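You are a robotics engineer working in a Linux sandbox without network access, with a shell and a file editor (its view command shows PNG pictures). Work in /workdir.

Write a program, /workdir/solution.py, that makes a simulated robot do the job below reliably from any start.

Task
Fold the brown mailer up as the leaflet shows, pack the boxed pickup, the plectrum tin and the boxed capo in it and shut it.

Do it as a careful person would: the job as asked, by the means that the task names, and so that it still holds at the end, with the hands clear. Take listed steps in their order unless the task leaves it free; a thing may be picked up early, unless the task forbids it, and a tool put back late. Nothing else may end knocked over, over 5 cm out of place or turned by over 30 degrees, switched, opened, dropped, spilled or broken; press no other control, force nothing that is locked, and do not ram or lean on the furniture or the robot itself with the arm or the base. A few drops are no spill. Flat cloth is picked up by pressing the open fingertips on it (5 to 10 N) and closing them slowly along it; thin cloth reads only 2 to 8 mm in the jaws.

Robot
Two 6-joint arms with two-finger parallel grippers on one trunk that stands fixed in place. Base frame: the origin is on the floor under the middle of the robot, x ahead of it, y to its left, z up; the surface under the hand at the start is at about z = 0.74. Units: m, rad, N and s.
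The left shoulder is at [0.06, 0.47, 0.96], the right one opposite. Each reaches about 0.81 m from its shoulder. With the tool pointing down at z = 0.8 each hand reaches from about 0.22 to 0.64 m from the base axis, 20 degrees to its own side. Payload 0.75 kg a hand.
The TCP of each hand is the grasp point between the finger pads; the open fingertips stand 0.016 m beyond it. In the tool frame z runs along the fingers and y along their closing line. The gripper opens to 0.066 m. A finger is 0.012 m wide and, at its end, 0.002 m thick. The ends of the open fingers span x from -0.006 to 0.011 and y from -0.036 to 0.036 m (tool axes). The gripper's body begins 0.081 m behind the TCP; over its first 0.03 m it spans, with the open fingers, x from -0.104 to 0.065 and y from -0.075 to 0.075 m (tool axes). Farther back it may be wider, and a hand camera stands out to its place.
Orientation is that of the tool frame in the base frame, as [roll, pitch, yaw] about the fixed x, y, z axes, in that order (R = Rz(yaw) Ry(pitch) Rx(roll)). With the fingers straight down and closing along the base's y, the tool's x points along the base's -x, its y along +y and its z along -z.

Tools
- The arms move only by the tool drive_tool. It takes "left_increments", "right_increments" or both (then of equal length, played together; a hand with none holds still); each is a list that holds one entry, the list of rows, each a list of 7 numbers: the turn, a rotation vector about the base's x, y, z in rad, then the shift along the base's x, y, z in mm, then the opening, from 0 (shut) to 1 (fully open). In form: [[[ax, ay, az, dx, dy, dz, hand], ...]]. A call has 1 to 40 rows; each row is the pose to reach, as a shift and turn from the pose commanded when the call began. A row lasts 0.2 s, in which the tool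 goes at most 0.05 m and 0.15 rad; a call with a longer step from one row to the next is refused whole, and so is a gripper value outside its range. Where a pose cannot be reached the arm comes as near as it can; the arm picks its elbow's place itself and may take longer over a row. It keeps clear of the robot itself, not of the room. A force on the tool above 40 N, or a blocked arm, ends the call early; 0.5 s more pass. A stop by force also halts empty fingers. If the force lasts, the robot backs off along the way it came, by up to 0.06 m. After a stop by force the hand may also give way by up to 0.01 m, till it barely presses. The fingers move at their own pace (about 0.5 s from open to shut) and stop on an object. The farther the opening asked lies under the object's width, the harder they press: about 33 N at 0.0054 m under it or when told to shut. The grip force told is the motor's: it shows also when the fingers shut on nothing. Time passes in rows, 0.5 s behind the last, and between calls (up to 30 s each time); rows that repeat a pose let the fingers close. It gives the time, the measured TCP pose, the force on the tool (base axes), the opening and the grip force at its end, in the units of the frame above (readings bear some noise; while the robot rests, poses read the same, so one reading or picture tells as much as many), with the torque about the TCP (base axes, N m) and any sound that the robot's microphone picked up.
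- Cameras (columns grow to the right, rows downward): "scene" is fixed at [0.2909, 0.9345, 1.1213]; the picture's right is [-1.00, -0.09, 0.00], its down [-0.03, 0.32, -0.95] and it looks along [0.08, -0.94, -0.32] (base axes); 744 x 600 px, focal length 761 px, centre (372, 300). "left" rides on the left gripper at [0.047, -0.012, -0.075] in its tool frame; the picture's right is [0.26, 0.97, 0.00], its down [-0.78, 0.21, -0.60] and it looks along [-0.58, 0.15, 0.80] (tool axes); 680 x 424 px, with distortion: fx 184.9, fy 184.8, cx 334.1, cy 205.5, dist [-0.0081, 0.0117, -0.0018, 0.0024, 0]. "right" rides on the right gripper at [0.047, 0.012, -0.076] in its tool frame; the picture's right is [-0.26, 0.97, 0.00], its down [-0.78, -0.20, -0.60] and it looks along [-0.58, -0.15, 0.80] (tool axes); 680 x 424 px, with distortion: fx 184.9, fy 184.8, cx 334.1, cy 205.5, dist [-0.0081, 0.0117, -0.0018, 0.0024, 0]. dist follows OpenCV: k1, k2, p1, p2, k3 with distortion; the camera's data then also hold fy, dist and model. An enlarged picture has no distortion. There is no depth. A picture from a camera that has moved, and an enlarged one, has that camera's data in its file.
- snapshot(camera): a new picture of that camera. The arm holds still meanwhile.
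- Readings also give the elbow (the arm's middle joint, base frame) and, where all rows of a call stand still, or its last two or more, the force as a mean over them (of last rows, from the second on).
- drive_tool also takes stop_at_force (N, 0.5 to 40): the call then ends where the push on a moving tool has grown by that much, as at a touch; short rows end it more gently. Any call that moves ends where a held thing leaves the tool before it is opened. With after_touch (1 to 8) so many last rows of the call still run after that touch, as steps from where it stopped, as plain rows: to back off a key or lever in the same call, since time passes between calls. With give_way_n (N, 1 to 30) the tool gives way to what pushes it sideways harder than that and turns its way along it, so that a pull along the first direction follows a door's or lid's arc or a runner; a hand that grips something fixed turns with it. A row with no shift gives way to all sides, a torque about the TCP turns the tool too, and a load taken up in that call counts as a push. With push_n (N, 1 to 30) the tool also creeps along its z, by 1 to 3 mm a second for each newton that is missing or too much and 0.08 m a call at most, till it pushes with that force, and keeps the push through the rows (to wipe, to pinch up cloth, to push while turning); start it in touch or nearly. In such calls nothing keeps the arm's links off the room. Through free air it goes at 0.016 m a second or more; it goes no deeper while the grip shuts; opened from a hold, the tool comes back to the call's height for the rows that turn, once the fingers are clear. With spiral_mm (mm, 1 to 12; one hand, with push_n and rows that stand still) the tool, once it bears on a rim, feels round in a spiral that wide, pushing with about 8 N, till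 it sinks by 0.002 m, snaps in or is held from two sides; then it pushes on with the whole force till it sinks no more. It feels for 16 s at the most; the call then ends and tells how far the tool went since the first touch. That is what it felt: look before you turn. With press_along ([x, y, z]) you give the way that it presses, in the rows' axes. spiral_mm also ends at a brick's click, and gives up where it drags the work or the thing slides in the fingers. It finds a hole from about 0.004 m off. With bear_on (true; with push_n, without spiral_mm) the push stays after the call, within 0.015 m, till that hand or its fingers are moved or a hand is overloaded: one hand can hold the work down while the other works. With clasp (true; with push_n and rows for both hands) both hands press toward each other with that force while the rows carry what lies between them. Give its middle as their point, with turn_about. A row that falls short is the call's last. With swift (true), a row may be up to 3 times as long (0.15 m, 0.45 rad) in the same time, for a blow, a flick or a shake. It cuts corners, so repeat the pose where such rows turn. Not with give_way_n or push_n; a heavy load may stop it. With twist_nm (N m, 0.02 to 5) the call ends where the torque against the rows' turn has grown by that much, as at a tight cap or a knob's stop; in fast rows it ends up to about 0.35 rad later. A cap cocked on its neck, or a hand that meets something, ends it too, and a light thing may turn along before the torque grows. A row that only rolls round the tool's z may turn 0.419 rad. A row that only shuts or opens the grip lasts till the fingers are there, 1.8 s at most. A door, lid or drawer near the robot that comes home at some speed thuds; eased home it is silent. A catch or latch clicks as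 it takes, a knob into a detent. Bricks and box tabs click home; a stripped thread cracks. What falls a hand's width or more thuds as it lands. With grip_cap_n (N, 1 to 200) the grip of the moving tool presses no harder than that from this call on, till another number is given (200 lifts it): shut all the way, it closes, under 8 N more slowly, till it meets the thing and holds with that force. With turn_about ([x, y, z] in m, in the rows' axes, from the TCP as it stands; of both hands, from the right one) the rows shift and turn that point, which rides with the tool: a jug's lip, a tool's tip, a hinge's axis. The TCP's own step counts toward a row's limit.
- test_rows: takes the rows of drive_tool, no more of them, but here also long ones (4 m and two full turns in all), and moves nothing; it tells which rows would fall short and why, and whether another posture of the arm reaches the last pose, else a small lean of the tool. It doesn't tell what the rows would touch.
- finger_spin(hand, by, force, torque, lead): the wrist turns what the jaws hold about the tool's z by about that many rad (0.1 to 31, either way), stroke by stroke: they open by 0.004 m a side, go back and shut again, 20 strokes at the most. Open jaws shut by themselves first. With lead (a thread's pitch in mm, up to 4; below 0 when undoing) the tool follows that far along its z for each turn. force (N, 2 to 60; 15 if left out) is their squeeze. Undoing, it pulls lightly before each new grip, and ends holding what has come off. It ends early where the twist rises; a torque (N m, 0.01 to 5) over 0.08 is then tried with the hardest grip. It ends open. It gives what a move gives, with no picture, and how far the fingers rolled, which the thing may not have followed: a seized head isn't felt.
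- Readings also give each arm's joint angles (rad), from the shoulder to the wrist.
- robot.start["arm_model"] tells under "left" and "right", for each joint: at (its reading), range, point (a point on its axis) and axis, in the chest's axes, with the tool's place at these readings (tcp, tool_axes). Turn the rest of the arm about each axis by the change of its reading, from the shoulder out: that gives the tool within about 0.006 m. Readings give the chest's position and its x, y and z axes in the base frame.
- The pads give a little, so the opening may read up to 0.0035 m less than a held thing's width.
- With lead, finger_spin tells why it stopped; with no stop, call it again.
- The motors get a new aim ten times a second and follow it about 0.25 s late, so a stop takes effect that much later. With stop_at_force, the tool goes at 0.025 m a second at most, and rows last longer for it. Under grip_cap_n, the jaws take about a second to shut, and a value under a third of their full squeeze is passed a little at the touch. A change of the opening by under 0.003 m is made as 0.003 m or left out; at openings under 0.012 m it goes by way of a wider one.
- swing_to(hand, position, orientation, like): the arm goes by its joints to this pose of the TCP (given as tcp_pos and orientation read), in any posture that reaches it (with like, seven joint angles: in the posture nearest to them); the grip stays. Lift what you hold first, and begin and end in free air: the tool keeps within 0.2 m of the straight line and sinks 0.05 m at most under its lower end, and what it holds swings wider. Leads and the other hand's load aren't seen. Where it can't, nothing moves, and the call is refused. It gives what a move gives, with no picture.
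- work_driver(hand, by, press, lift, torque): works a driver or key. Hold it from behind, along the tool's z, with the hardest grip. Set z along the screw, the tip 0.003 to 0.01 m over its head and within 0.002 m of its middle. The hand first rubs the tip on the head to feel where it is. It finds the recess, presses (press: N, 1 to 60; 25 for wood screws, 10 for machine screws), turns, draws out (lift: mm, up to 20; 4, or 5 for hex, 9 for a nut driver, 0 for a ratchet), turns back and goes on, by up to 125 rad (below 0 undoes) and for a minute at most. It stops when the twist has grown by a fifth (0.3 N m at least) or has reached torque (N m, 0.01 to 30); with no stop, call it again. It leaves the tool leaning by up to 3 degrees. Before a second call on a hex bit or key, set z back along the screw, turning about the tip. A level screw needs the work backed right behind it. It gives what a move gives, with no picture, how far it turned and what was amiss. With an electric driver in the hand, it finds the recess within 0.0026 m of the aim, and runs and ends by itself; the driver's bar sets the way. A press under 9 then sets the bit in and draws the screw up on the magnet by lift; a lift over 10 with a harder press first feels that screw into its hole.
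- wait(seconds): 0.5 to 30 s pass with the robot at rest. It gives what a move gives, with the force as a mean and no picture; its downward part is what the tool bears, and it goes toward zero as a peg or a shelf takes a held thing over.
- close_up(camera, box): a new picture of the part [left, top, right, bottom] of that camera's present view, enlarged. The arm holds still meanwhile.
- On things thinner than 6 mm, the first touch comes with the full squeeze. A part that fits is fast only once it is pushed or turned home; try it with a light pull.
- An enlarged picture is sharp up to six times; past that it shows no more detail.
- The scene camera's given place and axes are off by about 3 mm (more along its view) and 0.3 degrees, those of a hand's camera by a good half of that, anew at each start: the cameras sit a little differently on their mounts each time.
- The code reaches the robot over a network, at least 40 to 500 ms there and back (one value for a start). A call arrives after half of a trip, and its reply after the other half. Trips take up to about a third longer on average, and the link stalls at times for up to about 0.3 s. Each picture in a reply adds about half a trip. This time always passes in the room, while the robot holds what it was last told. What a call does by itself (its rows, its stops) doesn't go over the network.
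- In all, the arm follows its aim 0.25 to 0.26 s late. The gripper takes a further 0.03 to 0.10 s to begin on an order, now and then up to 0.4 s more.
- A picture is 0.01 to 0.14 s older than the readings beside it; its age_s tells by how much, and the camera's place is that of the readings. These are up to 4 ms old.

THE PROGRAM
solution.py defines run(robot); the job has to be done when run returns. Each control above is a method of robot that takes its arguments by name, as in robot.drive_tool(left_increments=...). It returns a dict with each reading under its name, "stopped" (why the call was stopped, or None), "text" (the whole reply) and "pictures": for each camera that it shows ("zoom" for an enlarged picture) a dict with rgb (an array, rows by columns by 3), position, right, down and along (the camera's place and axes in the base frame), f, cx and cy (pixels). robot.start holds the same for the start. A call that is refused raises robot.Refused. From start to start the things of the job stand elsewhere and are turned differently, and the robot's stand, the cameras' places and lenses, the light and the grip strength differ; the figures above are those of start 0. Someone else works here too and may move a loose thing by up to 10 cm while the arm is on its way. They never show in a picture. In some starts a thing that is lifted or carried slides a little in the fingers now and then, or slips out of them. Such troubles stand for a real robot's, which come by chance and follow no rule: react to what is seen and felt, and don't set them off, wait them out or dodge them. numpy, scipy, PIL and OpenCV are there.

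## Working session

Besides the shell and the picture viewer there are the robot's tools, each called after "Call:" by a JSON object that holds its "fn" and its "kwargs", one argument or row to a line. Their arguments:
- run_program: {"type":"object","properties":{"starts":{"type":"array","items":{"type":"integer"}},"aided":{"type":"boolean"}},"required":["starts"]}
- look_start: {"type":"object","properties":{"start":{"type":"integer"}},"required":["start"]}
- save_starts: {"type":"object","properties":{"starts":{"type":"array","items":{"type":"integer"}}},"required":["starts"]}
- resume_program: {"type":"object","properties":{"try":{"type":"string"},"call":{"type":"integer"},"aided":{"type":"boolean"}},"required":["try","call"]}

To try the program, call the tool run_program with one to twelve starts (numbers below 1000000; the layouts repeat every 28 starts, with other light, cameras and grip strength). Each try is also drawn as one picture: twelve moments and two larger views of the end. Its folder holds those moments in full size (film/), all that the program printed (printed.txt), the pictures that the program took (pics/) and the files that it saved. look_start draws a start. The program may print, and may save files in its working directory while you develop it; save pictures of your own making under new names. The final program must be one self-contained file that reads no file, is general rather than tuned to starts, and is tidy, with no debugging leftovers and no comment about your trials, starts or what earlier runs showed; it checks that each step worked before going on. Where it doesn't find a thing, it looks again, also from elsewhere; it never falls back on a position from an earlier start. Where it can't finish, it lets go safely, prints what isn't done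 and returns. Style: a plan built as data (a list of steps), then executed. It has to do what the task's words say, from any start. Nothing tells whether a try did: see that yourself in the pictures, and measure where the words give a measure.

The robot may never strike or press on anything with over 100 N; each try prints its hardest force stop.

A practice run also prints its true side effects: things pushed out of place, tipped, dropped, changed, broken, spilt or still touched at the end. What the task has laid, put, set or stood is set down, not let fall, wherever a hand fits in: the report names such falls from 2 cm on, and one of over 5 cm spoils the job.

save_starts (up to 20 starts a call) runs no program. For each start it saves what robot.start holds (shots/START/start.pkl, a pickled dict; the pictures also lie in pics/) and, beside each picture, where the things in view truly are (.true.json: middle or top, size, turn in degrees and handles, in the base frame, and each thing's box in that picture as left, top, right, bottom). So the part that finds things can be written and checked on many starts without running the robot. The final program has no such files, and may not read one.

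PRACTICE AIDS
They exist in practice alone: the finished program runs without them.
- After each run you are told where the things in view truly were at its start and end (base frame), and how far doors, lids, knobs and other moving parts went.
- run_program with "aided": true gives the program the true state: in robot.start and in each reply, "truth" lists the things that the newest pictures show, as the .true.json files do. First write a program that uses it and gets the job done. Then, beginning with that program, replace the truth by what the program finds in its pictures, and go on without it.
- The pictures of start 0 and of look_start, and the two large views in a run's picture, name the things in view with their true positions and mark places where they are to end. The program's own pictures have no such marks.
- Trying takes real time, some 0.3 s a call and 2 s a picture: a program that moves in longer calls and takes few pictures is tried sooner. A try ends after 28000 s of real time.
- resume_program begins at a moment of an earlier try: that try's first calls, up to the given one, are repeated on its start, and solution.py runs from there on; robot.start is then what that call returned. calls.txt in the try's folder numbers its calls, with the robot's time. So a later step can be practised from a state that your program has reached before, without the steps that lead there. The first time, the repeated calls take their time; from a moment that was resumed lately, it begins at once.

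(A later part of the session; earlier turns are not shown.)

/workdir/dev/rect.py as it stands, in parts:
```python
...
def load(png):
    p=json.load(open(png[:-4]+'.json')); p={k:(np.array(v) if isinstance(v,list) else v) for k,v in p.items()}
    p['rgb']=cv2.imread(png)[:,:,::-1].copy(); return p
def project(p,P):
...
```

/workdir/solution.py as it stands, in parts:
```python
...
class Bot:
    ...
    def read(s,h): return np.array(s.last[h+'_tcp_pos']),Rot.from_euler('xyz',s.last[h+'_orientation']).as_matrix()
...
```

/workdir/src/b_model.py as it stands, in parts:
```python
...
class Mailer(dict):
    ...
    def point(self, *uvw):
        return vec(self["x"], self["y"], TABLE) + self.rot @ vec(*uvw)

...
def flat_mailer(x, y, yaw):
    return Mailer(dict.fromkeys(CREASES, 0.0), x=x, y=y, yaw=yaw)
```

```bash
cd /workdir && cat dev/lib0.py dev/cal.py dev/cal2.py dev/rect.py dev/mont.py dev/e3.py; cat shots/0/pics/*scene.true.json | head -c 3000; ls shots/0 shots/0/pics
```

```text
import numpy as np, json, time
from scipy.spatial.transform import Rotation as Rot
np.set_printoptions(precision=4, suppress=True, linewidth=200)
DOWN=np.diag([-1.,1,-1])
def rv(v): return Rot.from_rotvec(np.asarray(v,float)).as_matrix()
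def logR(R): return Rot.from_matrix(R).as_rotvec()
def Rz(a): return rv([0,0,np.radians(a)])
def Ry(a): return rv([0,np.radians(a),0])
def Rx(a): return rv([np.radians(a),0,0])
class Bot:
    def __init__(s,robot,cmd=None):
        s.r=robot; s.last=robot.start
        s.cmd={h:[*s.read(h),min(1,s.last[h+'_finger_gap']/.066)] for h in('left','right')}
        if cmd: s.cmd={h:[np.array(c[0]),np.array(c[1]),c[2]] for h,c in cmd.items()}
    def read(s,h): return np.array(s.last[h+'_tcp_pos']),Rot.from_euler('xyz',s.last[h+'_orientation']).as_matrix()
    def go(s,v=.04,w=.12,hold=0,opts={},**T):
        paths={h:(t if isinstance(t,list) else [t]) for h,t in T.items()}
        n=len(next(iter(paths.values())))
        cur={h:s.cmd[h] for h in paths}; rows={h:[] for h in paths}
        for i in range(n):
            tg={h:[c if x is None else x for c,x in zip(cur[h],paths[h][i])] for h in paths}
            k=max(1,*[int(np.ceil(max(np.linalg.norm(tg[h][0]-cur[h][0])/v,np.linalg.norm(logR(tg[h][1]@cur[h][1].T))/w))) for h in paths])
            for h in paths:
                d=logR(tg[h][1]@cur[h][1].T)
                for j in range(1,k+1):
                    rows[h].append([cur[h][0]+(tg[h][0]-cur[h][0])*j/k, rv(d*j/k)@cur[h][1], cur[h][2]+(tg[h][2]-cur[h][2])*j/k])
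            cur=tg
        for h in rows: rows[h]+=[rows[h][-1]]*hold
        N=len(next(iter(rows.values())))
        for a in range(0,N,40):
            kw={h+'_increments':[[[*map(float,logR(R@s.cmd[h][1].T)),*map(float,(p-s.cmd[h][0])*1000),float(g)] for p,R,g in rows[h][a:a+40]]] for h in rows}
            s.last=s.r.drive_tool(**kw,**opts)
            for h in rows: s.cmd[h]=rows[h][a:a+40][-1]
            if s.last['stopped']:
                print('STOP',s.last['stopped']); break
        return s.last
    def show(s,tag=''):
        for h in('left','right'):
            p,R=s.read(h)
            print(tag,h[0],'p',p,'err',np.round((p-s.cmd[h][0])*1000,1),np.round(np.degrees(logR(R@s.cmd[h][1].T)),1),'F',s.last[h+'_contact_force'],'gap',s.last[h+'_finger_gap'])
    def angles(s,r=None):
        r=r or s.last
        o=[]
        for t in r.get('truth',[]):
            if t['name']=='brown mailer': o.append('M%s y%s t%s'%(t['centre'],t['yaw'],t['tilt']))
            elif 'now' in t: o.append(''.join(w[0] for w in t['name'].split()[2:]).upper()+'=%.0f'%t['now'])
        print('   ',' '.join(o))
    def dump(s):
        print('CMD',json.dumps({h:[np.round(c[0],5).tolist(),np.round(c[1],6).tolist(),c[2]] for h,c in s.cmd.items()}))
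def unit(v): v=np.asarray(v,float); return v/np.linalg.norm(v)
def frame(z,y):
    z=unit(z); y=unit(np.asarray(y,float)-z*(z@y)); return np.stack([np.cross(y,z),y,z],1)
def lean(az,tilt):
    "finger direction for a hand that leans by tilt toward azimuth az"
    a,t=np.radians([az,tilt]); return -np.array([np.cos(a)*np.sin(t),np.sin(a)*np.sin(t),np.cos(t)])
class Box:
    def __init__(s,c,yaw): s.o=np.array([c[0],c[1],.74]); s.R=Rz(yaw+90)
    def p(s,u,v,w): return s.o+s.R@np.array([u,v,w])/1000
    def inv(s,p): return s.R.T@(p-s.o)*1000
    def pose(s,uvw,R,g=0.,side=0):
        R=s.R@R
        return (s.p(*uvw)-R@np.array([.0025,side*g*.033,.016]),R,g)
def getbox(r):
    m=[t for t in r['truth'] if t['name']=='brown mailer'][0]; return Box(m['centre'],m['yaw'])
def zoom(b,P,size=.3,cam='scene'):
    p=b.r.start['pictures'].get('scene') or SC
    d=P-p['position']; z=d@p['along']; x=p['f']*(d@p['right'])/z+p['cx']; y=p['f']*(d@p['down'])/z+p['cy']; h=size/2*p['f']/z
    x=np.clip(x,h*1.24,744-h*1.24); y=np.clip(y,h,600-h)
    r=b.r.close_up(camera='scene',box=[int(x-h*1.24),int(y-h),int(x+h*1.24),int(y+h)]); b.angles(r); return r
def tip(b,B,h,side=0):
    p,R=b.read(h); return np.round(B.inv(p+R@np.array([.0025,side*b.last[h+'_finger_gap']/2,.016])),1)
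import sys,pickle; sys.path.insert(0,'dev')
from rect import *; from kin import *; from model import *
from scipy.optimize import least_squares
np.set_printoptions(precision=1,suppress=True,linewidth=200)
# flat outline samples
M=np.zeros((5200,5200),np.uint8)
for n,(_,_,_,P) in PANELS.items(): cv2.fillPoly(M,[np.int32((np.array(P)+[160,260])*10)],255)
M=cv2.morphologyEx(M,cv2.MORPH_CLOSE,np.ones((45,45),np.uint8))
C=max(cv2.findContours(M,cv2.RETR_EXTERNAL,cv2.CHAIN_APPROX_NONE)[0],key=len)[:,0]/10-[160,260]
Tn=np.roll(C,-8,0)-np.roll(C,8,0); Tn/=np.linalg.norm(Tn,axis=1)[:,None]; C=C[::30];Tn=Tn[::30]
N=np.stack([Tn[:,1],-Tn[:,0]],1)
if M[int((C[5,1]+N[5,1]+260)*10),int((C[5,0]+N[5,0]+160)*10)]: N=-N
def moved(p,x,piv):
    R=Rot.from_rotvec(x[:3]).as_matrix(); q=dict(p)
    for k in('right','down','along'): q[k]=R@p[k]
    q['position']=piv+R@(p['position']-piv)+x[3:]; return q
def fit(p,c,yaw,piv,dbg=None):
    Rb=rz(np.radians(yaw+90)); W=lambda P,z:np.c_[P/1000,np.full(len(P),z)]@Rb.T+[c[0],c[1],.74]
    im=cv2.GaussianBlur(p['rgb'].astype(np.float32),(0,0),.8); S=im.sum(2)+10
    ch=(im[...,0]-im[...,2])/S; x=np.zeros(6)
    for r in(25,20,12,8,5,3,3):
        q=moved(p,x,piv); a=project(q,W(C,.0026)); t=project(q,W(C+Tn,.0026))-a; n=np.stack([t[:,1],-t[:,0]],1); n/=np.linalg.norm(n,axis=1)[:,None]+1e-9
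        n*=np.sign(((project(q,W(C+N,.0026))-a)*n).sum(1))[:,None]
        low=((project(q,W(C,0))-a)*n).sum(1)>0; P=W(C,.0026); P[low,2]-=.0013; a=project(q,P)
        ss=np.arange(-r-3,r+3.01,.5); pts=(a[:,None]+n[:,None]*ss[None,:,None]-.5).astype(np.float32)
        v=cv2.remap(ch,pts[...,0],pts[...,1],1); br=cv2.remap(S,pts[...,0],pts[...,1],1)
        g=v[:,:-6]-v[:,6:]; ok=(br[:,:-6]>130)&(br[:,6:]>130); g=g*ok
        k=g.argmax(1); d=ss[3:-3][k]; good=(g.max(1)>.05)&((P-q['position'])@q['along']>.02)&(np.abs(d)<r)
        tg=a+n*d[:,None]
        f=lambda x:np.r_[((project(moved(p,x,piv),P[good])-tg[good])*n[good]).sum(1),x[:3]/.1,x[3:]/.02]
        s=least_squares(f,x,loss='cauchy',f_scale=max(r/6,.6),x_scale=[1,1,1,.2,.2,.2]); x=s.x
    cov=np.linalg.inv(s.jac.T@s.jac)
    if dbg is not None:
        o=p['rgb'].copy()
        for u in project(moved(p,x,piv),P[good]): cv2.circle(o,(int(u[0]),int(u[1])),1,(0,255,0),-1)
        dbg.append(o)
    return x,good.sum(),np.median(np.abs(s.fun)),np.sqrt(np.diag(cov))
if __name__=='__main__':
    log=pickle.load(open(sys.argv[1]+'/log.pkl','rb')); dbg=[]; out=[]
    for e in log:
        h=e['h']; p=e['r']['pictures'][h]; l=e['last']; R=Rot.from_euler('xyz',l[h+'_orientation']).as_matrix(); piv=np.array(l[h+'_tcp_pos'])+R[:,2]*.016
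        m=[t for t in e['r']['truth'] if t['name']=='brown mailer'][0]
        x,n,md,sd=fit(p,m['centre'],m['yaw'],piv,dbg)
        print(h[0],'rot',np.degrees(x[:3]),'tool',np.degrees(R.T@x[:3]),'tip',x[3:]*1000,'tool',R.T@x[3:]*1000,n,round(md,2),round(sd[3:].max()*1000,1))
        out.append(dict(h=h,q=joints(l,h),q0=e['q0'],qc=e['qc'],x=x,n=n,sd=sd,md=md,R=R,piv=piv))
    pickle.dump(out,open(sys.argv[1]+'/cal.pkl','wb'))
    dbg=dbg[::5][:9]
    cv2.imwrite('dev/m.png',np.vstack([np.hstack(dbg[i:i+3]) for i in range(0,9,3)])[:,:,::-1])
import sys,pickle; sys.path.insert(0,'dev')
from kin import *
from scipy.optimize import least_squares
np.set_printoptions(precision=1,suppress=True,linewidth=200)
D=pickle.load(open(sys.argv[1]+'/cal.pkl','rb'))
def grav(h,q):
    p,R,ax,pt=fk(h,q,True)
    ms=[(0.8,(pt[1]+pt[2])/2*1.0,2),(0.75,(pt[2]+pt[3])/2,3),(0.9,pt[3]+R[:,2]*.085-R[:,0]*.008,6)]
    return np.array([sum(m*np.cross(c-pt[j],[0,0,-9.81])@ax[j] for m,c,k in ms if j<k) for j in range(6)])
for h in('left','right'):
    d=[e for e in D if e['h']==h]
    for use in(['off'],['off','cam'],['off','cam','grav'],['off','cam','grav','gsign'],['off','cam','grav','base'],['off','cam','grav','dir'],['off','cam','grav','scale'],['off','cam','grav','base','gsign','dir']):
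        A=[];Y=[]
        for e in d:
            p,R,ax,pt=fk(h,e['q'],True); tip=p+R[:,2]*.016
            J=np.vstack([ax.T,np.cross(ax,tip-pt).T]); g=grav(h,e['q'])
            tw=lambda Rr,o:np.block([[Rr,np.zeros((3,3))],[np.cross(Rr.T,tip-o).T,Rr]])
            cols={'off':J,'cam':tw(R,p+R@[.047,0,-.075]),'grav':(J*g)[:,1:5],'gsign':(J*np.tanh(g/.05))[:,3:6],'base':tw(np.eye(3),SH[h]),'dir':J*np.sign(e['qc']-e['q0']),'scale':J*e['q']}
            w=np.array([.2]*3+[1]*3)
            A.append(np.hstack([cols[k] for k in use])*w[:,None]); Y.append(e['x']*w)
        A=np.vstack(A);Y=np.hstack(Y); x=np.linalg.solve(A.T@A+1e-4*np.eye(A.shape[1]),A.T@Y); r=(Y-A@x).reshape(-1,6)
        print(h,use,'rms rot deg',np.degrees(r[:,:3].std(0)/.2),'mm',r[:,3:].std(0)*1000); i=0
        for k in use: n=cols[k].shape[1]; print('     ',k,x[i:i+n]*1000,end=''); i+=n
        print()
import cv2, numpy as np, json, pickle,sys
def load(png):
    p=json.load(open(png[:-4]+'.json')); p={k:(np.array(v) if isinstance(v,list) else v) for k,v in p.items()}
    p['rgb']=cv2.imread(png)[:,:,::-1].copy(); return p
def project(p,P):
    d=np.asarray(P,float)-p['position']
    x=d@p['right'];y=d@p['down'];z=d@p['along']
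    z=np.where(z>1e-4,z,1e-4)
    x=x/z;y=y/z
    if 'dist' in p and p['dist'] is not None:
        k1,k2,p1,p2,k3=p['dist']; r2=np.minimum(x*x+y*y,9); g=1+k1*r2+k2*r2*r2+k3*r2**3
        x,y=x*g+2*p1*x*y+p2*(r2+2*x*x), y*g+p1*(r2+2*y*y)+2*p2*x*y
    return np.stack([p['f']*x+p['cx'],p.get('fy',p['f'])*y+p['cy']],-1)
def rect(p,c,yaw,z=0.743,xr=(-.16,.36),yr=(-.24,.24),res=.0004):
    # u toward lid, v to the left
    a=np.radians(yaw+90); U=np.array([np.cos(a),np.sin(a),0]);V=np.array([-np.sin(a),np.cos(a),0])
    us=np.arange(xr[1],xr[0],-res); vs=np.arange(yr[1],yr[0],-res)
    P=np.array([c[0],c[1],z])+us[:,None,None]*U+vs[None,:,None]*V
    uv=project(p,P).astype(np.float32)
    return cv2.remap(p['rgb'],uv[...,0]-.5,uv[...,1]-.5,cv2.INTER_CUBIC)
def grid(im,xr=(-.16,.36),yr=(-.24,.24),res=.0004):
    im=im.copy()
    for u in np.arange(np.ceil(xr[0]/.02)*.02,xr[1],.02):
        r=int((xr[1]-u)/res); cv2.line(im,(0,r),(20,r),(255,255,0),1); cv2.putText(im,'%d'%round(u*1000),(22,r+4),0,.4,(255,255,0))
        for v in np.arange(np.ceil(yr[0]/.02)*.02,yr[1],.02):
            cv2.circle(im,(int((yr[1]-v)/res),r),1,(0,255,255),-1)
    for v in np.arange(np.ceil(yr[0]/.02)*.02,yr[1],.02):
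        c=int((yr[1]-v)/res); cv2.putText(im,'%d'%round(v*1000),(c-12,12),0,.4,(255,255,0))
    return im
if __name__=='__main__':
    p=load('shots/11/pics/000_scene.png')
    im=rect(p,[0.338,0.235],-77)
    cv2.imwrite('dev/r.png',grid(cv2.convertScaleAbs(im,alpha=1.5))[:,:,::-1])
    T={}
    for s in range(28):
      for c in ['scene','left','right']:
        th=json.load(open(f'shots/{s}/pics/000_{c}.true.json'))['things']
        m=[t for t in th if t['name']=='brown mailer']
        if not m: continue
        m=m[0]; a=np.radians(m['yaw']+90); R=np.array([[np.cos(a),np.sin(a),0],[-np.sin(a),np.cos(a),0],[0,0,1]])
        for t in th:
            if 'pivot' in t:
                T.setdefault(t['name'],[]).append(np.r_[R@(np.array(t['centre'])-m['centre']),R@(np.array(t['pivot'])-m['centre']),R@(np.array(t.get('handles',[m['centre']])[0])-m['centre'])])
    for n in T: print(n,len(T[n]),np.round(np.mean(T[n],0)*1000,1))
import cv2,sys,numpy as np,glob
# mont.py out cols width gain files...
out,cols,w,gain=sys.argv[1],int(sys.argv[2]),int(sys.argv[3]),float(sys.argv[4])
ims=[]
for f in sys.argv[5:]:
    im=cv2.imread(f); im=(255*(im/255.)**(1/gain)).astype(np.uint8)
    im=cv2.resize(im,(w,int(im.shape[0]*w/im.shape[1])),interpolation=cv2.INTER_AREA)
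    cv2.putText(im,f.split('/')[-1][:-4],(4,16),0,.55,(0,255,255),2); ims.append(im)
H=max(i.shape[0] for i in ims); ims=[np.pad(i,((0,H-i.shape[0]),(0,0),(0,0))) for i in ims]
while len(ims)%cols: ims.append(ims[0]*0)
cv2.imwrite(out,np.vstack([np.hstack(ims[i:i+cols]) for i in range(0,len(ims),cols)]))
def run(robot):
    import pickle
    b=Bot(robot); B=getbox(robot.start); log=[]
    p=robot.start['pictures']['scene']
    rng=np.random.default_rng(1)
    for h,o in (('left','right'),('right','left')):
        park=fk(o,np.array([0,-.3,1.6,0,1.8,0]))
        b.go(**{o:(b.cmd[o][0]+[0,0,.1],None,1.)})
        b.go(**{o:(*park,1.)})
        P=np.array([.35,.1,.95]) if h=='left' else np.array([.35,-.05,.95])
        b.last=robot.swing_to(hand=h,position=P.tolist(),orientation=[np.pi,0,np.pi]); print(b.last['text'][-200:]); b.cmd[h]=[P,DOWN,1.]
        q=ik(h,P,DOWN); n=0
        while n<22:
            pos=np.array([rng.uniform(.3,.48),rng.uniform(0,.35) if h=='left' else rng.uniform(-.03,.2),rng.uniform(.83,.92)])
            az=rng.uniform(-180,180); R=frame(lean(az,rng.uniform(0,45)),Rz(rng.uniform(-180,180))[:,0])
            q2=ik(h,pos,R,q)
            if q2 is None or q2[4]<.3 or abs(q2[3])>1.5 or q2[2]<.55 or abs(q2[5])>2.7: continue
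            look=R@np.array([-.58,.15 if h=='left' else -.15,.8]); cam=pos+R@np.array([.047,0,-.075]); hit=B.inv(cam+(look-.5*R@np.array([-.78,0,-.6]))*(.74-cam[2])/(look-.5*R@np.array([-.78,0,-.6]))[2])
            if not(-100<hit[0]<220 and abs(hit[1])<200): continue
            path=[fk(h,q+(q2-q)*t) for t in np.linspace(0,1,8)[1:]]
            if min(min((P_+R_@np.array(c))[2] for c in ([0,0,.016],[-.12,0,-.1],[0,.075,-.08],[0,-.075,-.08])) for P_,R_ in path)<.8: continue
            if min((P_+R_@np.array(c))[0] for P_,R_ in path for c in ([-.12,0,-.1],[0,.075,-.08],[0,-.075,-.08]))<.2: continue
            b.go(**{h:[(*x,1.) for x in path]},hold=3)
            r=robot.snapshot(camera=h)
            log.append(dict(h=h,q0=q,qc=q2,r=r,last=b.last)); q=q2; n+=1
            print(h,np.round((joints(b.last,h)-q2)*1000),np.round((fk(h,joints(b.last,h))[0]-b.read(h)[0])*1000,1),np.round((b.read(h)[0]-pos)*1000,1))
        b.go(**{h:[(*fk(h,q+(ik(h,P,DOWN)-q)*t),1.) for t in np.linspace(0,1,8)[1:]]})
    pickle.dump(log,open('log.pkl','wb'))
    print('\n'*600)
{"time_s": 0.0, "things": [{"name": "brown mailer", "centre": [0.319, 0.145, 0.741], "size": [0.196, 0.123, 0.003], "yaw": -97.0, "tilt": 0, "foot_top_z": [0.74, 0.743], "box": [335, 357, 473, 444]}, {"name": "boxed pickup", "centre": [0.397, -0.166, 0.758], "size": [0.095, 0.042, 0.021], "yaw": -70.0, "tilt": 0, "foot_top_z": [0.748, 0.769], "box": [347, 278, 389, 311]}, {"name": "brown mailer inside", "top": [0.323, 0.144, 0.743], "size": [0.152, 0.096], "yaw": -97.0}, {"name": "plectrum tin", "centre": [0.319, -0.19, 0.756], "size": [0.058, 0.042, 0.016], "yaw": -79.0, "tilt": 0, "foot_top_z": [0.748, 0.764], "box": [404, 282, 436, 303]}, {"name": "boxed capo", "centre": [0.244, -0.212, 0.756], "size": [0.08, 0.03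, 0.017], "yaw": -68.0, "tilt": 0, "foot_top_z": [0.748, 0.765], "box": [449, 276, 487, 303]}, {"name": "brown mailer right outer wall", "centre": [0.302, 0.012, 0.741], "moves": "turns", "axis": [-0.99, 0.12, 0.0], "pivot": [0.306, 0.047, 0.741], "now": 0.0, "shut_open": [90.0, 0.0], "box": [375, 337, 478, 366]}, {"name": "brown mailer right front ear", "centre": [0.208, 0.035, 0.741], "handles": [[0.21, 0.013, 0.741]], "moves": "turns", "axis": [-0.99, 0.12, 0.0], "pivot": [0.21, 0.063, 0.741], "now": -0.0, "shut_open": [90.0, 0.0], "box": [475, 350, 528, 372]}, {"name": "brown mailer right wall top", "centre": [0.297, -0.027, 0.741], "moves": "turns", "axis": [-0.99, 0.12, 0.0], "pivot": [0.298, -0.023, 0.741], "now": 0.0, "shut_open": [90.0, 0.0], "box": [389, 335, 475, 344]}, {"name": "brown mailer front wall", "centre": [0.223, 0.157, 0.741], "moves": "turns", "axis": [0.12, 0.99, 0.0], "pivot": [0.258, 0.153, 0.741], "now": 0.0, "shut_open": [90.0, 0.0], "box": [455, 367, 530, 451]}, {"name": "order board", "centre": [0.322, -0.189, 0.744], "size": [0.13, 0.24, 0.008], "yaw": -73.0, "tilt": 0, "foot_top_z": [0.74, 0.748], "box": [334, 282, 505, 321]}, {"name": "brown mailer right back ear", "centre": [0.398, 0.011, 0.741], "handles": [[0.392, -0.01, 0.741]], "moves": "turns", "axis": [-0.99, 0.12, 0.0], "pivot": [0.404, 0.039, 0.741], "now": 0.0, "shut_open": [90.0, 0.0], "box": [323, 338, 381, 358]}, {"name": "brown mailer right inner wall", "centre": [0.292, -0.065, 0.741], "handles": [[0.289, -0.092, 0.741]], "moves": "turns", "axis": [-0.99, 0.12, 0.0], "pivot": [0.297, -0.03, 0.741], "now": 0.0, "shut_open": [90.0, 0.0], "box": [390, 318, 477, 342]}, {"name": "brown mailer back wall", "centre": [0.415, 0.133, 0.741], "moves": "turns", "axis": [-0.12, -0.99, 0.0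], "pivot": [0.38, 0.137, 0.741], "now": -0.0, "shut_open": [90.0, 0.0], "box": [271, 353, 375, 430]}, {"name": "brown mailer left front ear", "centre": [0.239, 0.278, 0.741], "handles": [[0.246, 0.3, 0.741]], "moves": "turns", "axis": [0.99, -0.12, 0.0], "pivot": [0.234, 0.251, 0.741], "now": -0.0, "shut_open": [90.0, 0.0], "box": [452, 441, 524, 480]}, {"name": "brown mailer left outer wall", "centre": [0.335, 0.278, 0.741], "moves": "turns", "axis": [0.99, -0.12, shots/0:
pics
start.pkl

shots/0/pics:
000_left.json
000_left.png
000_left.true.json
000_right.json
000_right.png
000_right.true.json
000_scene.json
000_scene.png
000_scene.true.json
```

View /workdir/start0/pics/000_scene.png

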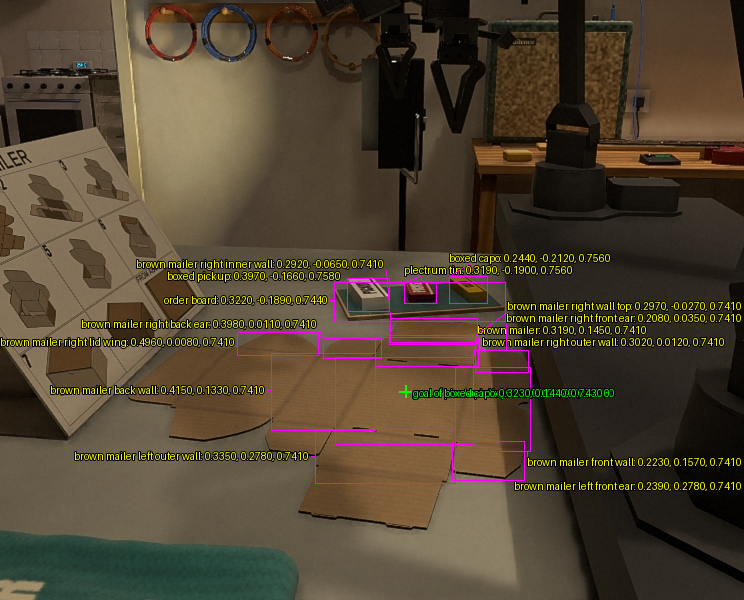

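View /workdir/start0/pics/000_left.png

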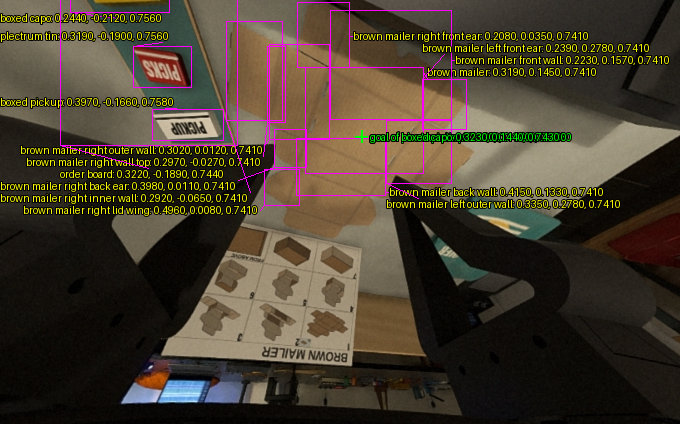

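```bash
cd /workdir && cat > dev/build.sh <<'E'
#!/bin/sh
# build.sh [experiment files...] : concatenate src + extras into solution.py
cd /workdir
python3 - "$@" <<'P'
import sys,glob
parts=[open(f).read().rstrip('\n') for f in sorted(glob.glob('src/*.py'))+sys.argv[1:]]
s='\n\n\n'.join(p.lstrip('\n') for p in parts)+'\n'
open('solution.py','w').write(s); open('dev/sol.py','w').write(s)
compile(s,'solution.py','exec')
P
E
chmod +x dev/build.sh; dev/build.sh && cat > dev/t1.py <<'E'
import sys,pickle,json; sys.path.insert(0,'dev')
from sol import *
from rect import project
np.set_printoptions(precision=2,suppress=True,linewidth=200)
for s in range(28):
    st=pickle.load(open(f'shots/{s}/start.pkl','rb'))
    m=[t for c in ('scene','left','right') for t in json.load(open(f'shots/{s}/pics/000_{c}.true.json'))['things'] if t['name']=='brown mailer'][0]
    M=flat_mailer(m['centre'][0]*1000,m['centre'][1]*1000,m['yaw']+90)
    out=[]
    for c in ('scene','left','right'):
        p={k:(np.array(v) if isinstance(v,(list,tuple)) else v) for k,v in st['pictures'][c].items()}
        def col(P):
            uv=project(p,np.array([M.point(u,v,0) for u,v in P])/1000).astype(int)
            ok=(uv[:,0]>=0)&(uv[:,1]>=0)&(uv[:,0]<p['rgb'].shape[1])&(uv[:,1]<p['rgb'].shape[0])
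            c=p['rgb'][uv[ok,1],uv[ok,0]].astype(float)
            if len(c)==0: return np.zeros(3)
            c=c[c.sum(1)>=np.median(c.sum(1))]; return np.median(c,0)
        a=col([(u,v) for u in range(-40,200,20) for v in range(-60,61,20)]); b=col([(u,v) for u in range(110,250,20) for v in (-200,-190,190,200)])
        out.append('%s card %3d %.2f %.2f tab %3d %.2f %.2f'%(c[0],a.sum(),(a[0]-a[2])/(a.sum()+1),(a[0]-a[1])/(a.sum()+1),b.sum(),(b[0]-b[2])/(b.sum()+1),(b[0]-b[1])/(b.sum()+1)))
    print(s,np.round([M['x'],M['y'],M['yaw']]),' | '.join(out))
print(st['pictures']['left'].keys())
E
python3 dev/t1.py; ls runs/008_start11/pics | head; python3 dev/mont.py dev/m.png 3 600 1.2 $(ls runs/008_start11/pics/*left.png | sed -n '2p;5p;8p') $(ls runs/008_start11/pics/*right.png | sed -n '2p;5p;8p')
```

```text
0 [319. 145.  -7.] s card 279 0.25 0.12 tab 301 0.10 0.04 | l card 362 0.21 0.09 tab  83 0.14 0.07 | r card 356 0.24 0.11 tab 382 0.10 0.03
1 [308.  75.  21.] s card 279 0.24 0.12 tab 312 0.11 0.04 | l card 325 0.21 0.10 tab 371 0.09 0.02 | r card 375 0.24 0.11 tab 381 0.11 0.04
2 [307. 152.  11.] s card 314 0.23 0.11 tab 364 0.10 0.03 | l card 299 0.24 0.12 tab 306 0.12 0.04 | r card 376 0.23 0.11 tab 390 0.10 0.03
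3 [316. 243.  34.] s card 306 0.20 0.09 tab 342 0.06 0.01 | l card 334 0.21 0.10 tab 377 0.09 0.03 | r card 342 0.18 0.08 tab  46 0.15 0.05
4 [324. 123. -34.] s card 247 0.25 0.12 tab 288 0.12 0.04 | l card 271 0.24 0.11 tab 319 0.11 0.03 | r card 334 0.21 0.10 tab 397 0.08 0.02
5 [316. 123. -17.] s card 325 0.25 0.12 tab 383 0.11 0.04 | l card 374 0.26 0.13 tab 446 0.13 0.05 | r card 340 0.23 0.10 tab 441 0.09 0.02
6 [335. 203.  37.] s card 282 0.21 0.09 tab 269 0.07 0.02 | l card 354 0.25 0.12 tab 356 0.12 0.05 | r card 330 0.24 0.12 tab  16 0.29 0.18
7 [335. 184.  11.] s card 267 0.22 0.10 tab 341 0.09 0.03 | l card 379 0.20 0.08 tab  97 0.14 0.05 | r card 338 0.23 0.10 tab 427 0.09 0.03
8 [341. 294.  10.] s card 277 0.24 0.11 tab 312 0.10 0.02 | l card 351 0.24 0.11 tab 398 0.11 0.03 | r card 314 0.21 0.09 tab  92 0.02 -0.07
9 [285. 149.  19.] s card 285 0.24 0.11 tab 298 0.11 0.03 | l card 352 0.22 0.09 tab 363 0.09 0.02 | r card   0 0.00 0.00 tab 338 0.11 0.03
10 [348. 236.   4.] s card 286 0.24 0.11 tab 346 0.11 0.04 | l card 346 0.23 0.10 tab 373 0.10 0.03 | r card 311 0.24 0.11 tab 335 0.11 0.03
11 [338. 235.  13.] s card 292 0.24 0.11 tab 312 0.11 0.04 | l card 311 0.25 0.12 tab 316 0.12 0.05 | r card 330 0.23 0.11 tab  47 0.21 0.06
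12 [349.  96.  13.] s card 322 0.25 0.12 tab 345 0.13 0.05 | l card 422 0.22 0.08 tab 367 0.10 0.02 | r card 427 0.23 0.09 tab 471 0.10 0.03
13 [284. 104.  22.] s card 319 0.20 0.07 tab 393 0.06 -0.00 | l card 395 0.21 0.08 tab 480 0.07 0.01 | r card 352 0.22 0.09 tab 355 0.09 0.02
14 [338. 289.   5.] s card 249 0.20 0.09 tab 306 0.07 0.02 | l card 262 0.22 0.11 tab 307 0.09 0.03 | r card 292 0.21 0.10 tab  65 0.20 0.09
15 [299. 243. -26.] s card 408 0.19 0.07 tab 454 0.07 0.00 | l card 453 0.21 0.09 tab 503 0.08 0.02 | r card 402 0.17 0.05 tab 472 0.04 -0.01
16 [336. 137.  38.] s card 294 0.25 0.12 tab 362 0.11 0.04 | l card 340 0.24 0.11 tab 362 0.12 0.04 | r card 377 0.21 0.09 tab  81 0.16 0.07
17 [326.  37.  18.] s card 291 0.25 0.12 tab 334 0.11 0.04 | l card 330 0.23 0.11 tab 368 0.10 0.03 | r card 317 0.22 0.09 tab  52 0.17 0.09
18 [312. 187.  37.] s card 338 0.18 0.08 tab 404 0.04 0.00 | l card 395 0.22 0.11 tab 466 0.09 0.04 | r card 342 0.22 0.10 tab  53 0.20 0.09
19 [404. 171.  28.] s card 346 0.22 0.10 tab 331 0.09 0.03 | l card 388 0.23 0.11 tab 375 0.11 0.04 | r card 372 0.23 0.11 tab  51 0.20 0.10
20 [383. 263.  23.] s card 274 0.24 0.11 tab 320 0.11 0.04 | l card 297 0.23 0.10 tab 333 0.09 0.02 | r card 343 0.24 0.11 tab 395 0.10 0.03
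21 [370. 291. -15.] s card 278 0.22 0.10 tab 330 0.09 0.03 | l card 287 0.21 0.10 tab 333 0.09 0.02 | r card 302 0.22 0.11 tab 208 0.08 0.03
22 [368. 244.   8.] s card 390 0.23 0.10 tab 452 0.10 0.03 | l card 370 0.24 0.11 tab  93 0.16 0.07 | r card 361 0.24 0.11 tab 187 0.14 0.06
23 [311. 141.  23.] s card 342 0.26 0.14 tab 363 0.14 0.06 | l card 410 0.22 0.10 tab 442 0.09 0.03 | r card 370 0.22 0.09 tab 187 0.12 0.03
24 [288. 138. -15.] s card 256 0.23 0.11 tab 290 0.10 0.03 | l card 307 0.22 0.10 tab 356 0.09 0.03 | r card 347 0.24 0.11 tab 390 0.11 0.04
25 [294. 119. -10.] s card 258 0.23 0.10 tab 284 0.09 0.02 | l card 312 0.24 0.11 tab 319 0.11 0.03 | r card 289 0.24 0.11 tab 337 0.11 0.03
26 [310.  74.   9.] s card 387 0.21 0.09 tab 368 0.09 0.03 | l card 339 0.19 0.08 tab 317 0.07 0.01 | r card 417 0.19 0.08 tab 392 0.07 0.02
27 [380. 251.  10.] s card 332 0.19 0.08 tab 384 0.06 0.01 | l card 308 0.22 0.09 tab 164 0.09 0.03 | r card 324 0.20 0.08 tab  38 0.18 0.08
dict_keys(['position', 'right', 'down', 'along', 'f', 'cx', 'cy', 'fy', 'dist', 'model', 'age_s', 'rgb'])
000_left.json
000_left.png
000_right.json
000_right.png
000_scene.json
000_scene.png
006_left.json
006_left.png
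008_left.json
008_left.png
```

View /workdir/dev/m.png

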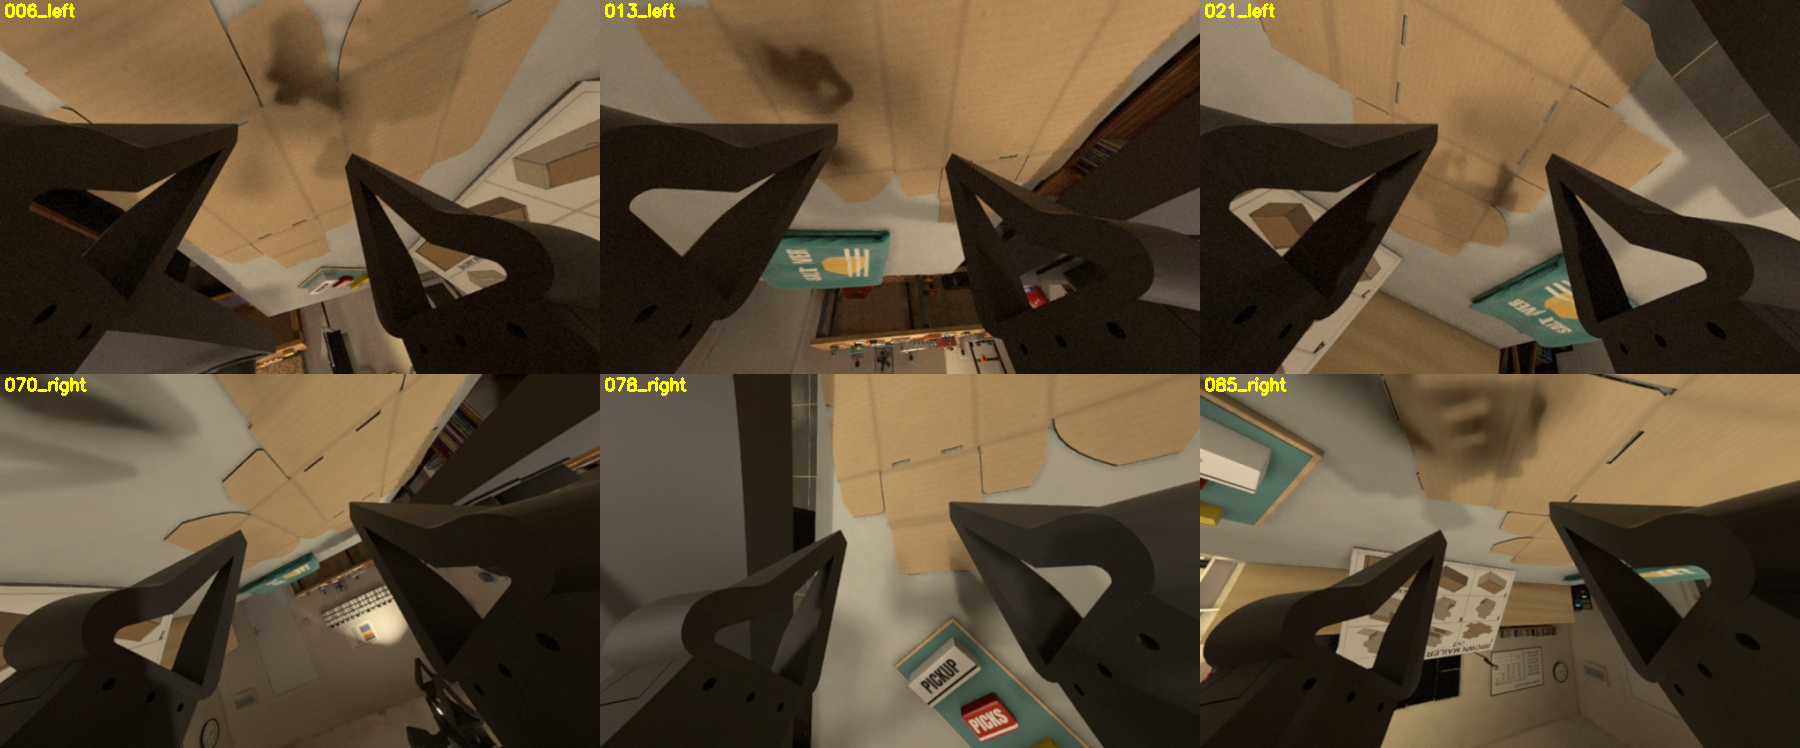

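```bash
cd /workdir && cat > dev/t2.py <<'E'
import cv2,glob,numpy as np
for c in('left','right'):
    ims=np.array([cv2.imread(f).astype(int).sum(2) for f in glob.glob(f'runs/008_start11/pics/*_{c}.png')[:30] if '000_' not in f]+[cv2.imread(f'shots/{s}/pics/000_{c}.png').astype(int).sum(2) for s in range(0)])
    m=(np.percentile(ims,90,axis=0)<190).astype(np.uint8); m=cv2.morphologyEx(m,cv2.MORPH_OPEN,np.ones((3,3),np.uint8))
    for k in sorted(cv2.findContours(m,cv2.RETR_EXTERNAL,cv2.CHAIN_APPROX_NONE)[0],key=len)[-2:]:
        print(c,cv2.approxPolyDP(k,4,True)[:,0].tolist())
E
python3 dev/t2.py; python3 - <<'E'
import json
for s in (0,5,8,19):
  for c in ('scene','left','right'):
    print(s,c,[(t['name'],t.get('centre'),t.get('size'),t.get('yaw')) for t in json.load(open(f'/workdir/shots/{s}/pics/000_{c}.true.json'))['things'] if 'mailer' not in t['name'] and 'boxed' not in t['name'] and 'tin' not in t['name']])
E
head -20 runs/008_start11/calls.txt
```

```text
left [[398, 175], [391, 191], [427, 355], [436, 373], [456, 384], [471, 423], [679, 423], [679, 273], [633, 257], [543, 244]]
left [[269, 141], [75, 140], [0, 119], [0, 423], [83, 423], [128, 363], [146, 358], [163, 342], [265, 166]]
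right [[273, 179], [144, 243], [66, 256], [24, 280], [4, 309], [7, 326], [19, 336], [0, 350], [0, 423], [204, 423], [223, 370], [238, 364], [248, 346], [279, 194]]
right [[396, 146], [397, 164], [485, 324], [503, 345], [521, 352], [571, 423], [679, 423], [679, 121], [568, 151]]
0 scene [('order board', [0.322, -0.189, 0.744], [0.13, 0.24, 0.008], -73.0)]
0 left [('order board', [0.322, -0.189, 0.744], [0.13, 0.24, 0.008], -73.0)]
0 right [('order board', [0.322, -0.189, 0.744], [0.13, 0.24, 0.008], -73.0)]
5 scene [('order board', [0.426, -0.236, 0.744], [0.13, 0.24, 0.008], -99.0)]
5 left [('order board', [0.426, -0.236, 0.744], [0.13, 0.24, 0.008], -99.0)]
5 right [('order board', [0.426, -0.236, 0.744], [0.13, 0.24, 0.008], -99.0)]
8 scene []
8 left []
8 right []
19 scene [('order board', [0.43, -0.199, 0.744], [0.13, 0.24, 0.008], -101.0)]
19 left [('order board', [0.43, -0.199, 0.744], [0.13, 0.24, 0.008], -101.0)]
19 right [('order board', [0.43, -0.199, 0.744], [0.13, 0.24, 0.008], -101.0)]
1 1.2 s drive_tool
2 3.6 s drive_tool
3 4.6 s swing_to
4 10.1 s drive_tool
5 10.2 s snapshot
6 13.0 s drive_tool
7 13.1 s snapshot
8 21.4 s drive_tool
9 21.6 s snapshot
10 24.3 s drive_tool
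11 24.4 s snapshot
12 28.3 s drive_tool
13 28.5 s snapshot
14 32.6 s drive_tool
15 32.7 s snapshot
16 35.6 s drive_tool
17 35.8 s snapshot
18 41.3 s drive_tool
19 41.4 s snapshot
20 48.3 s drive_tool
```

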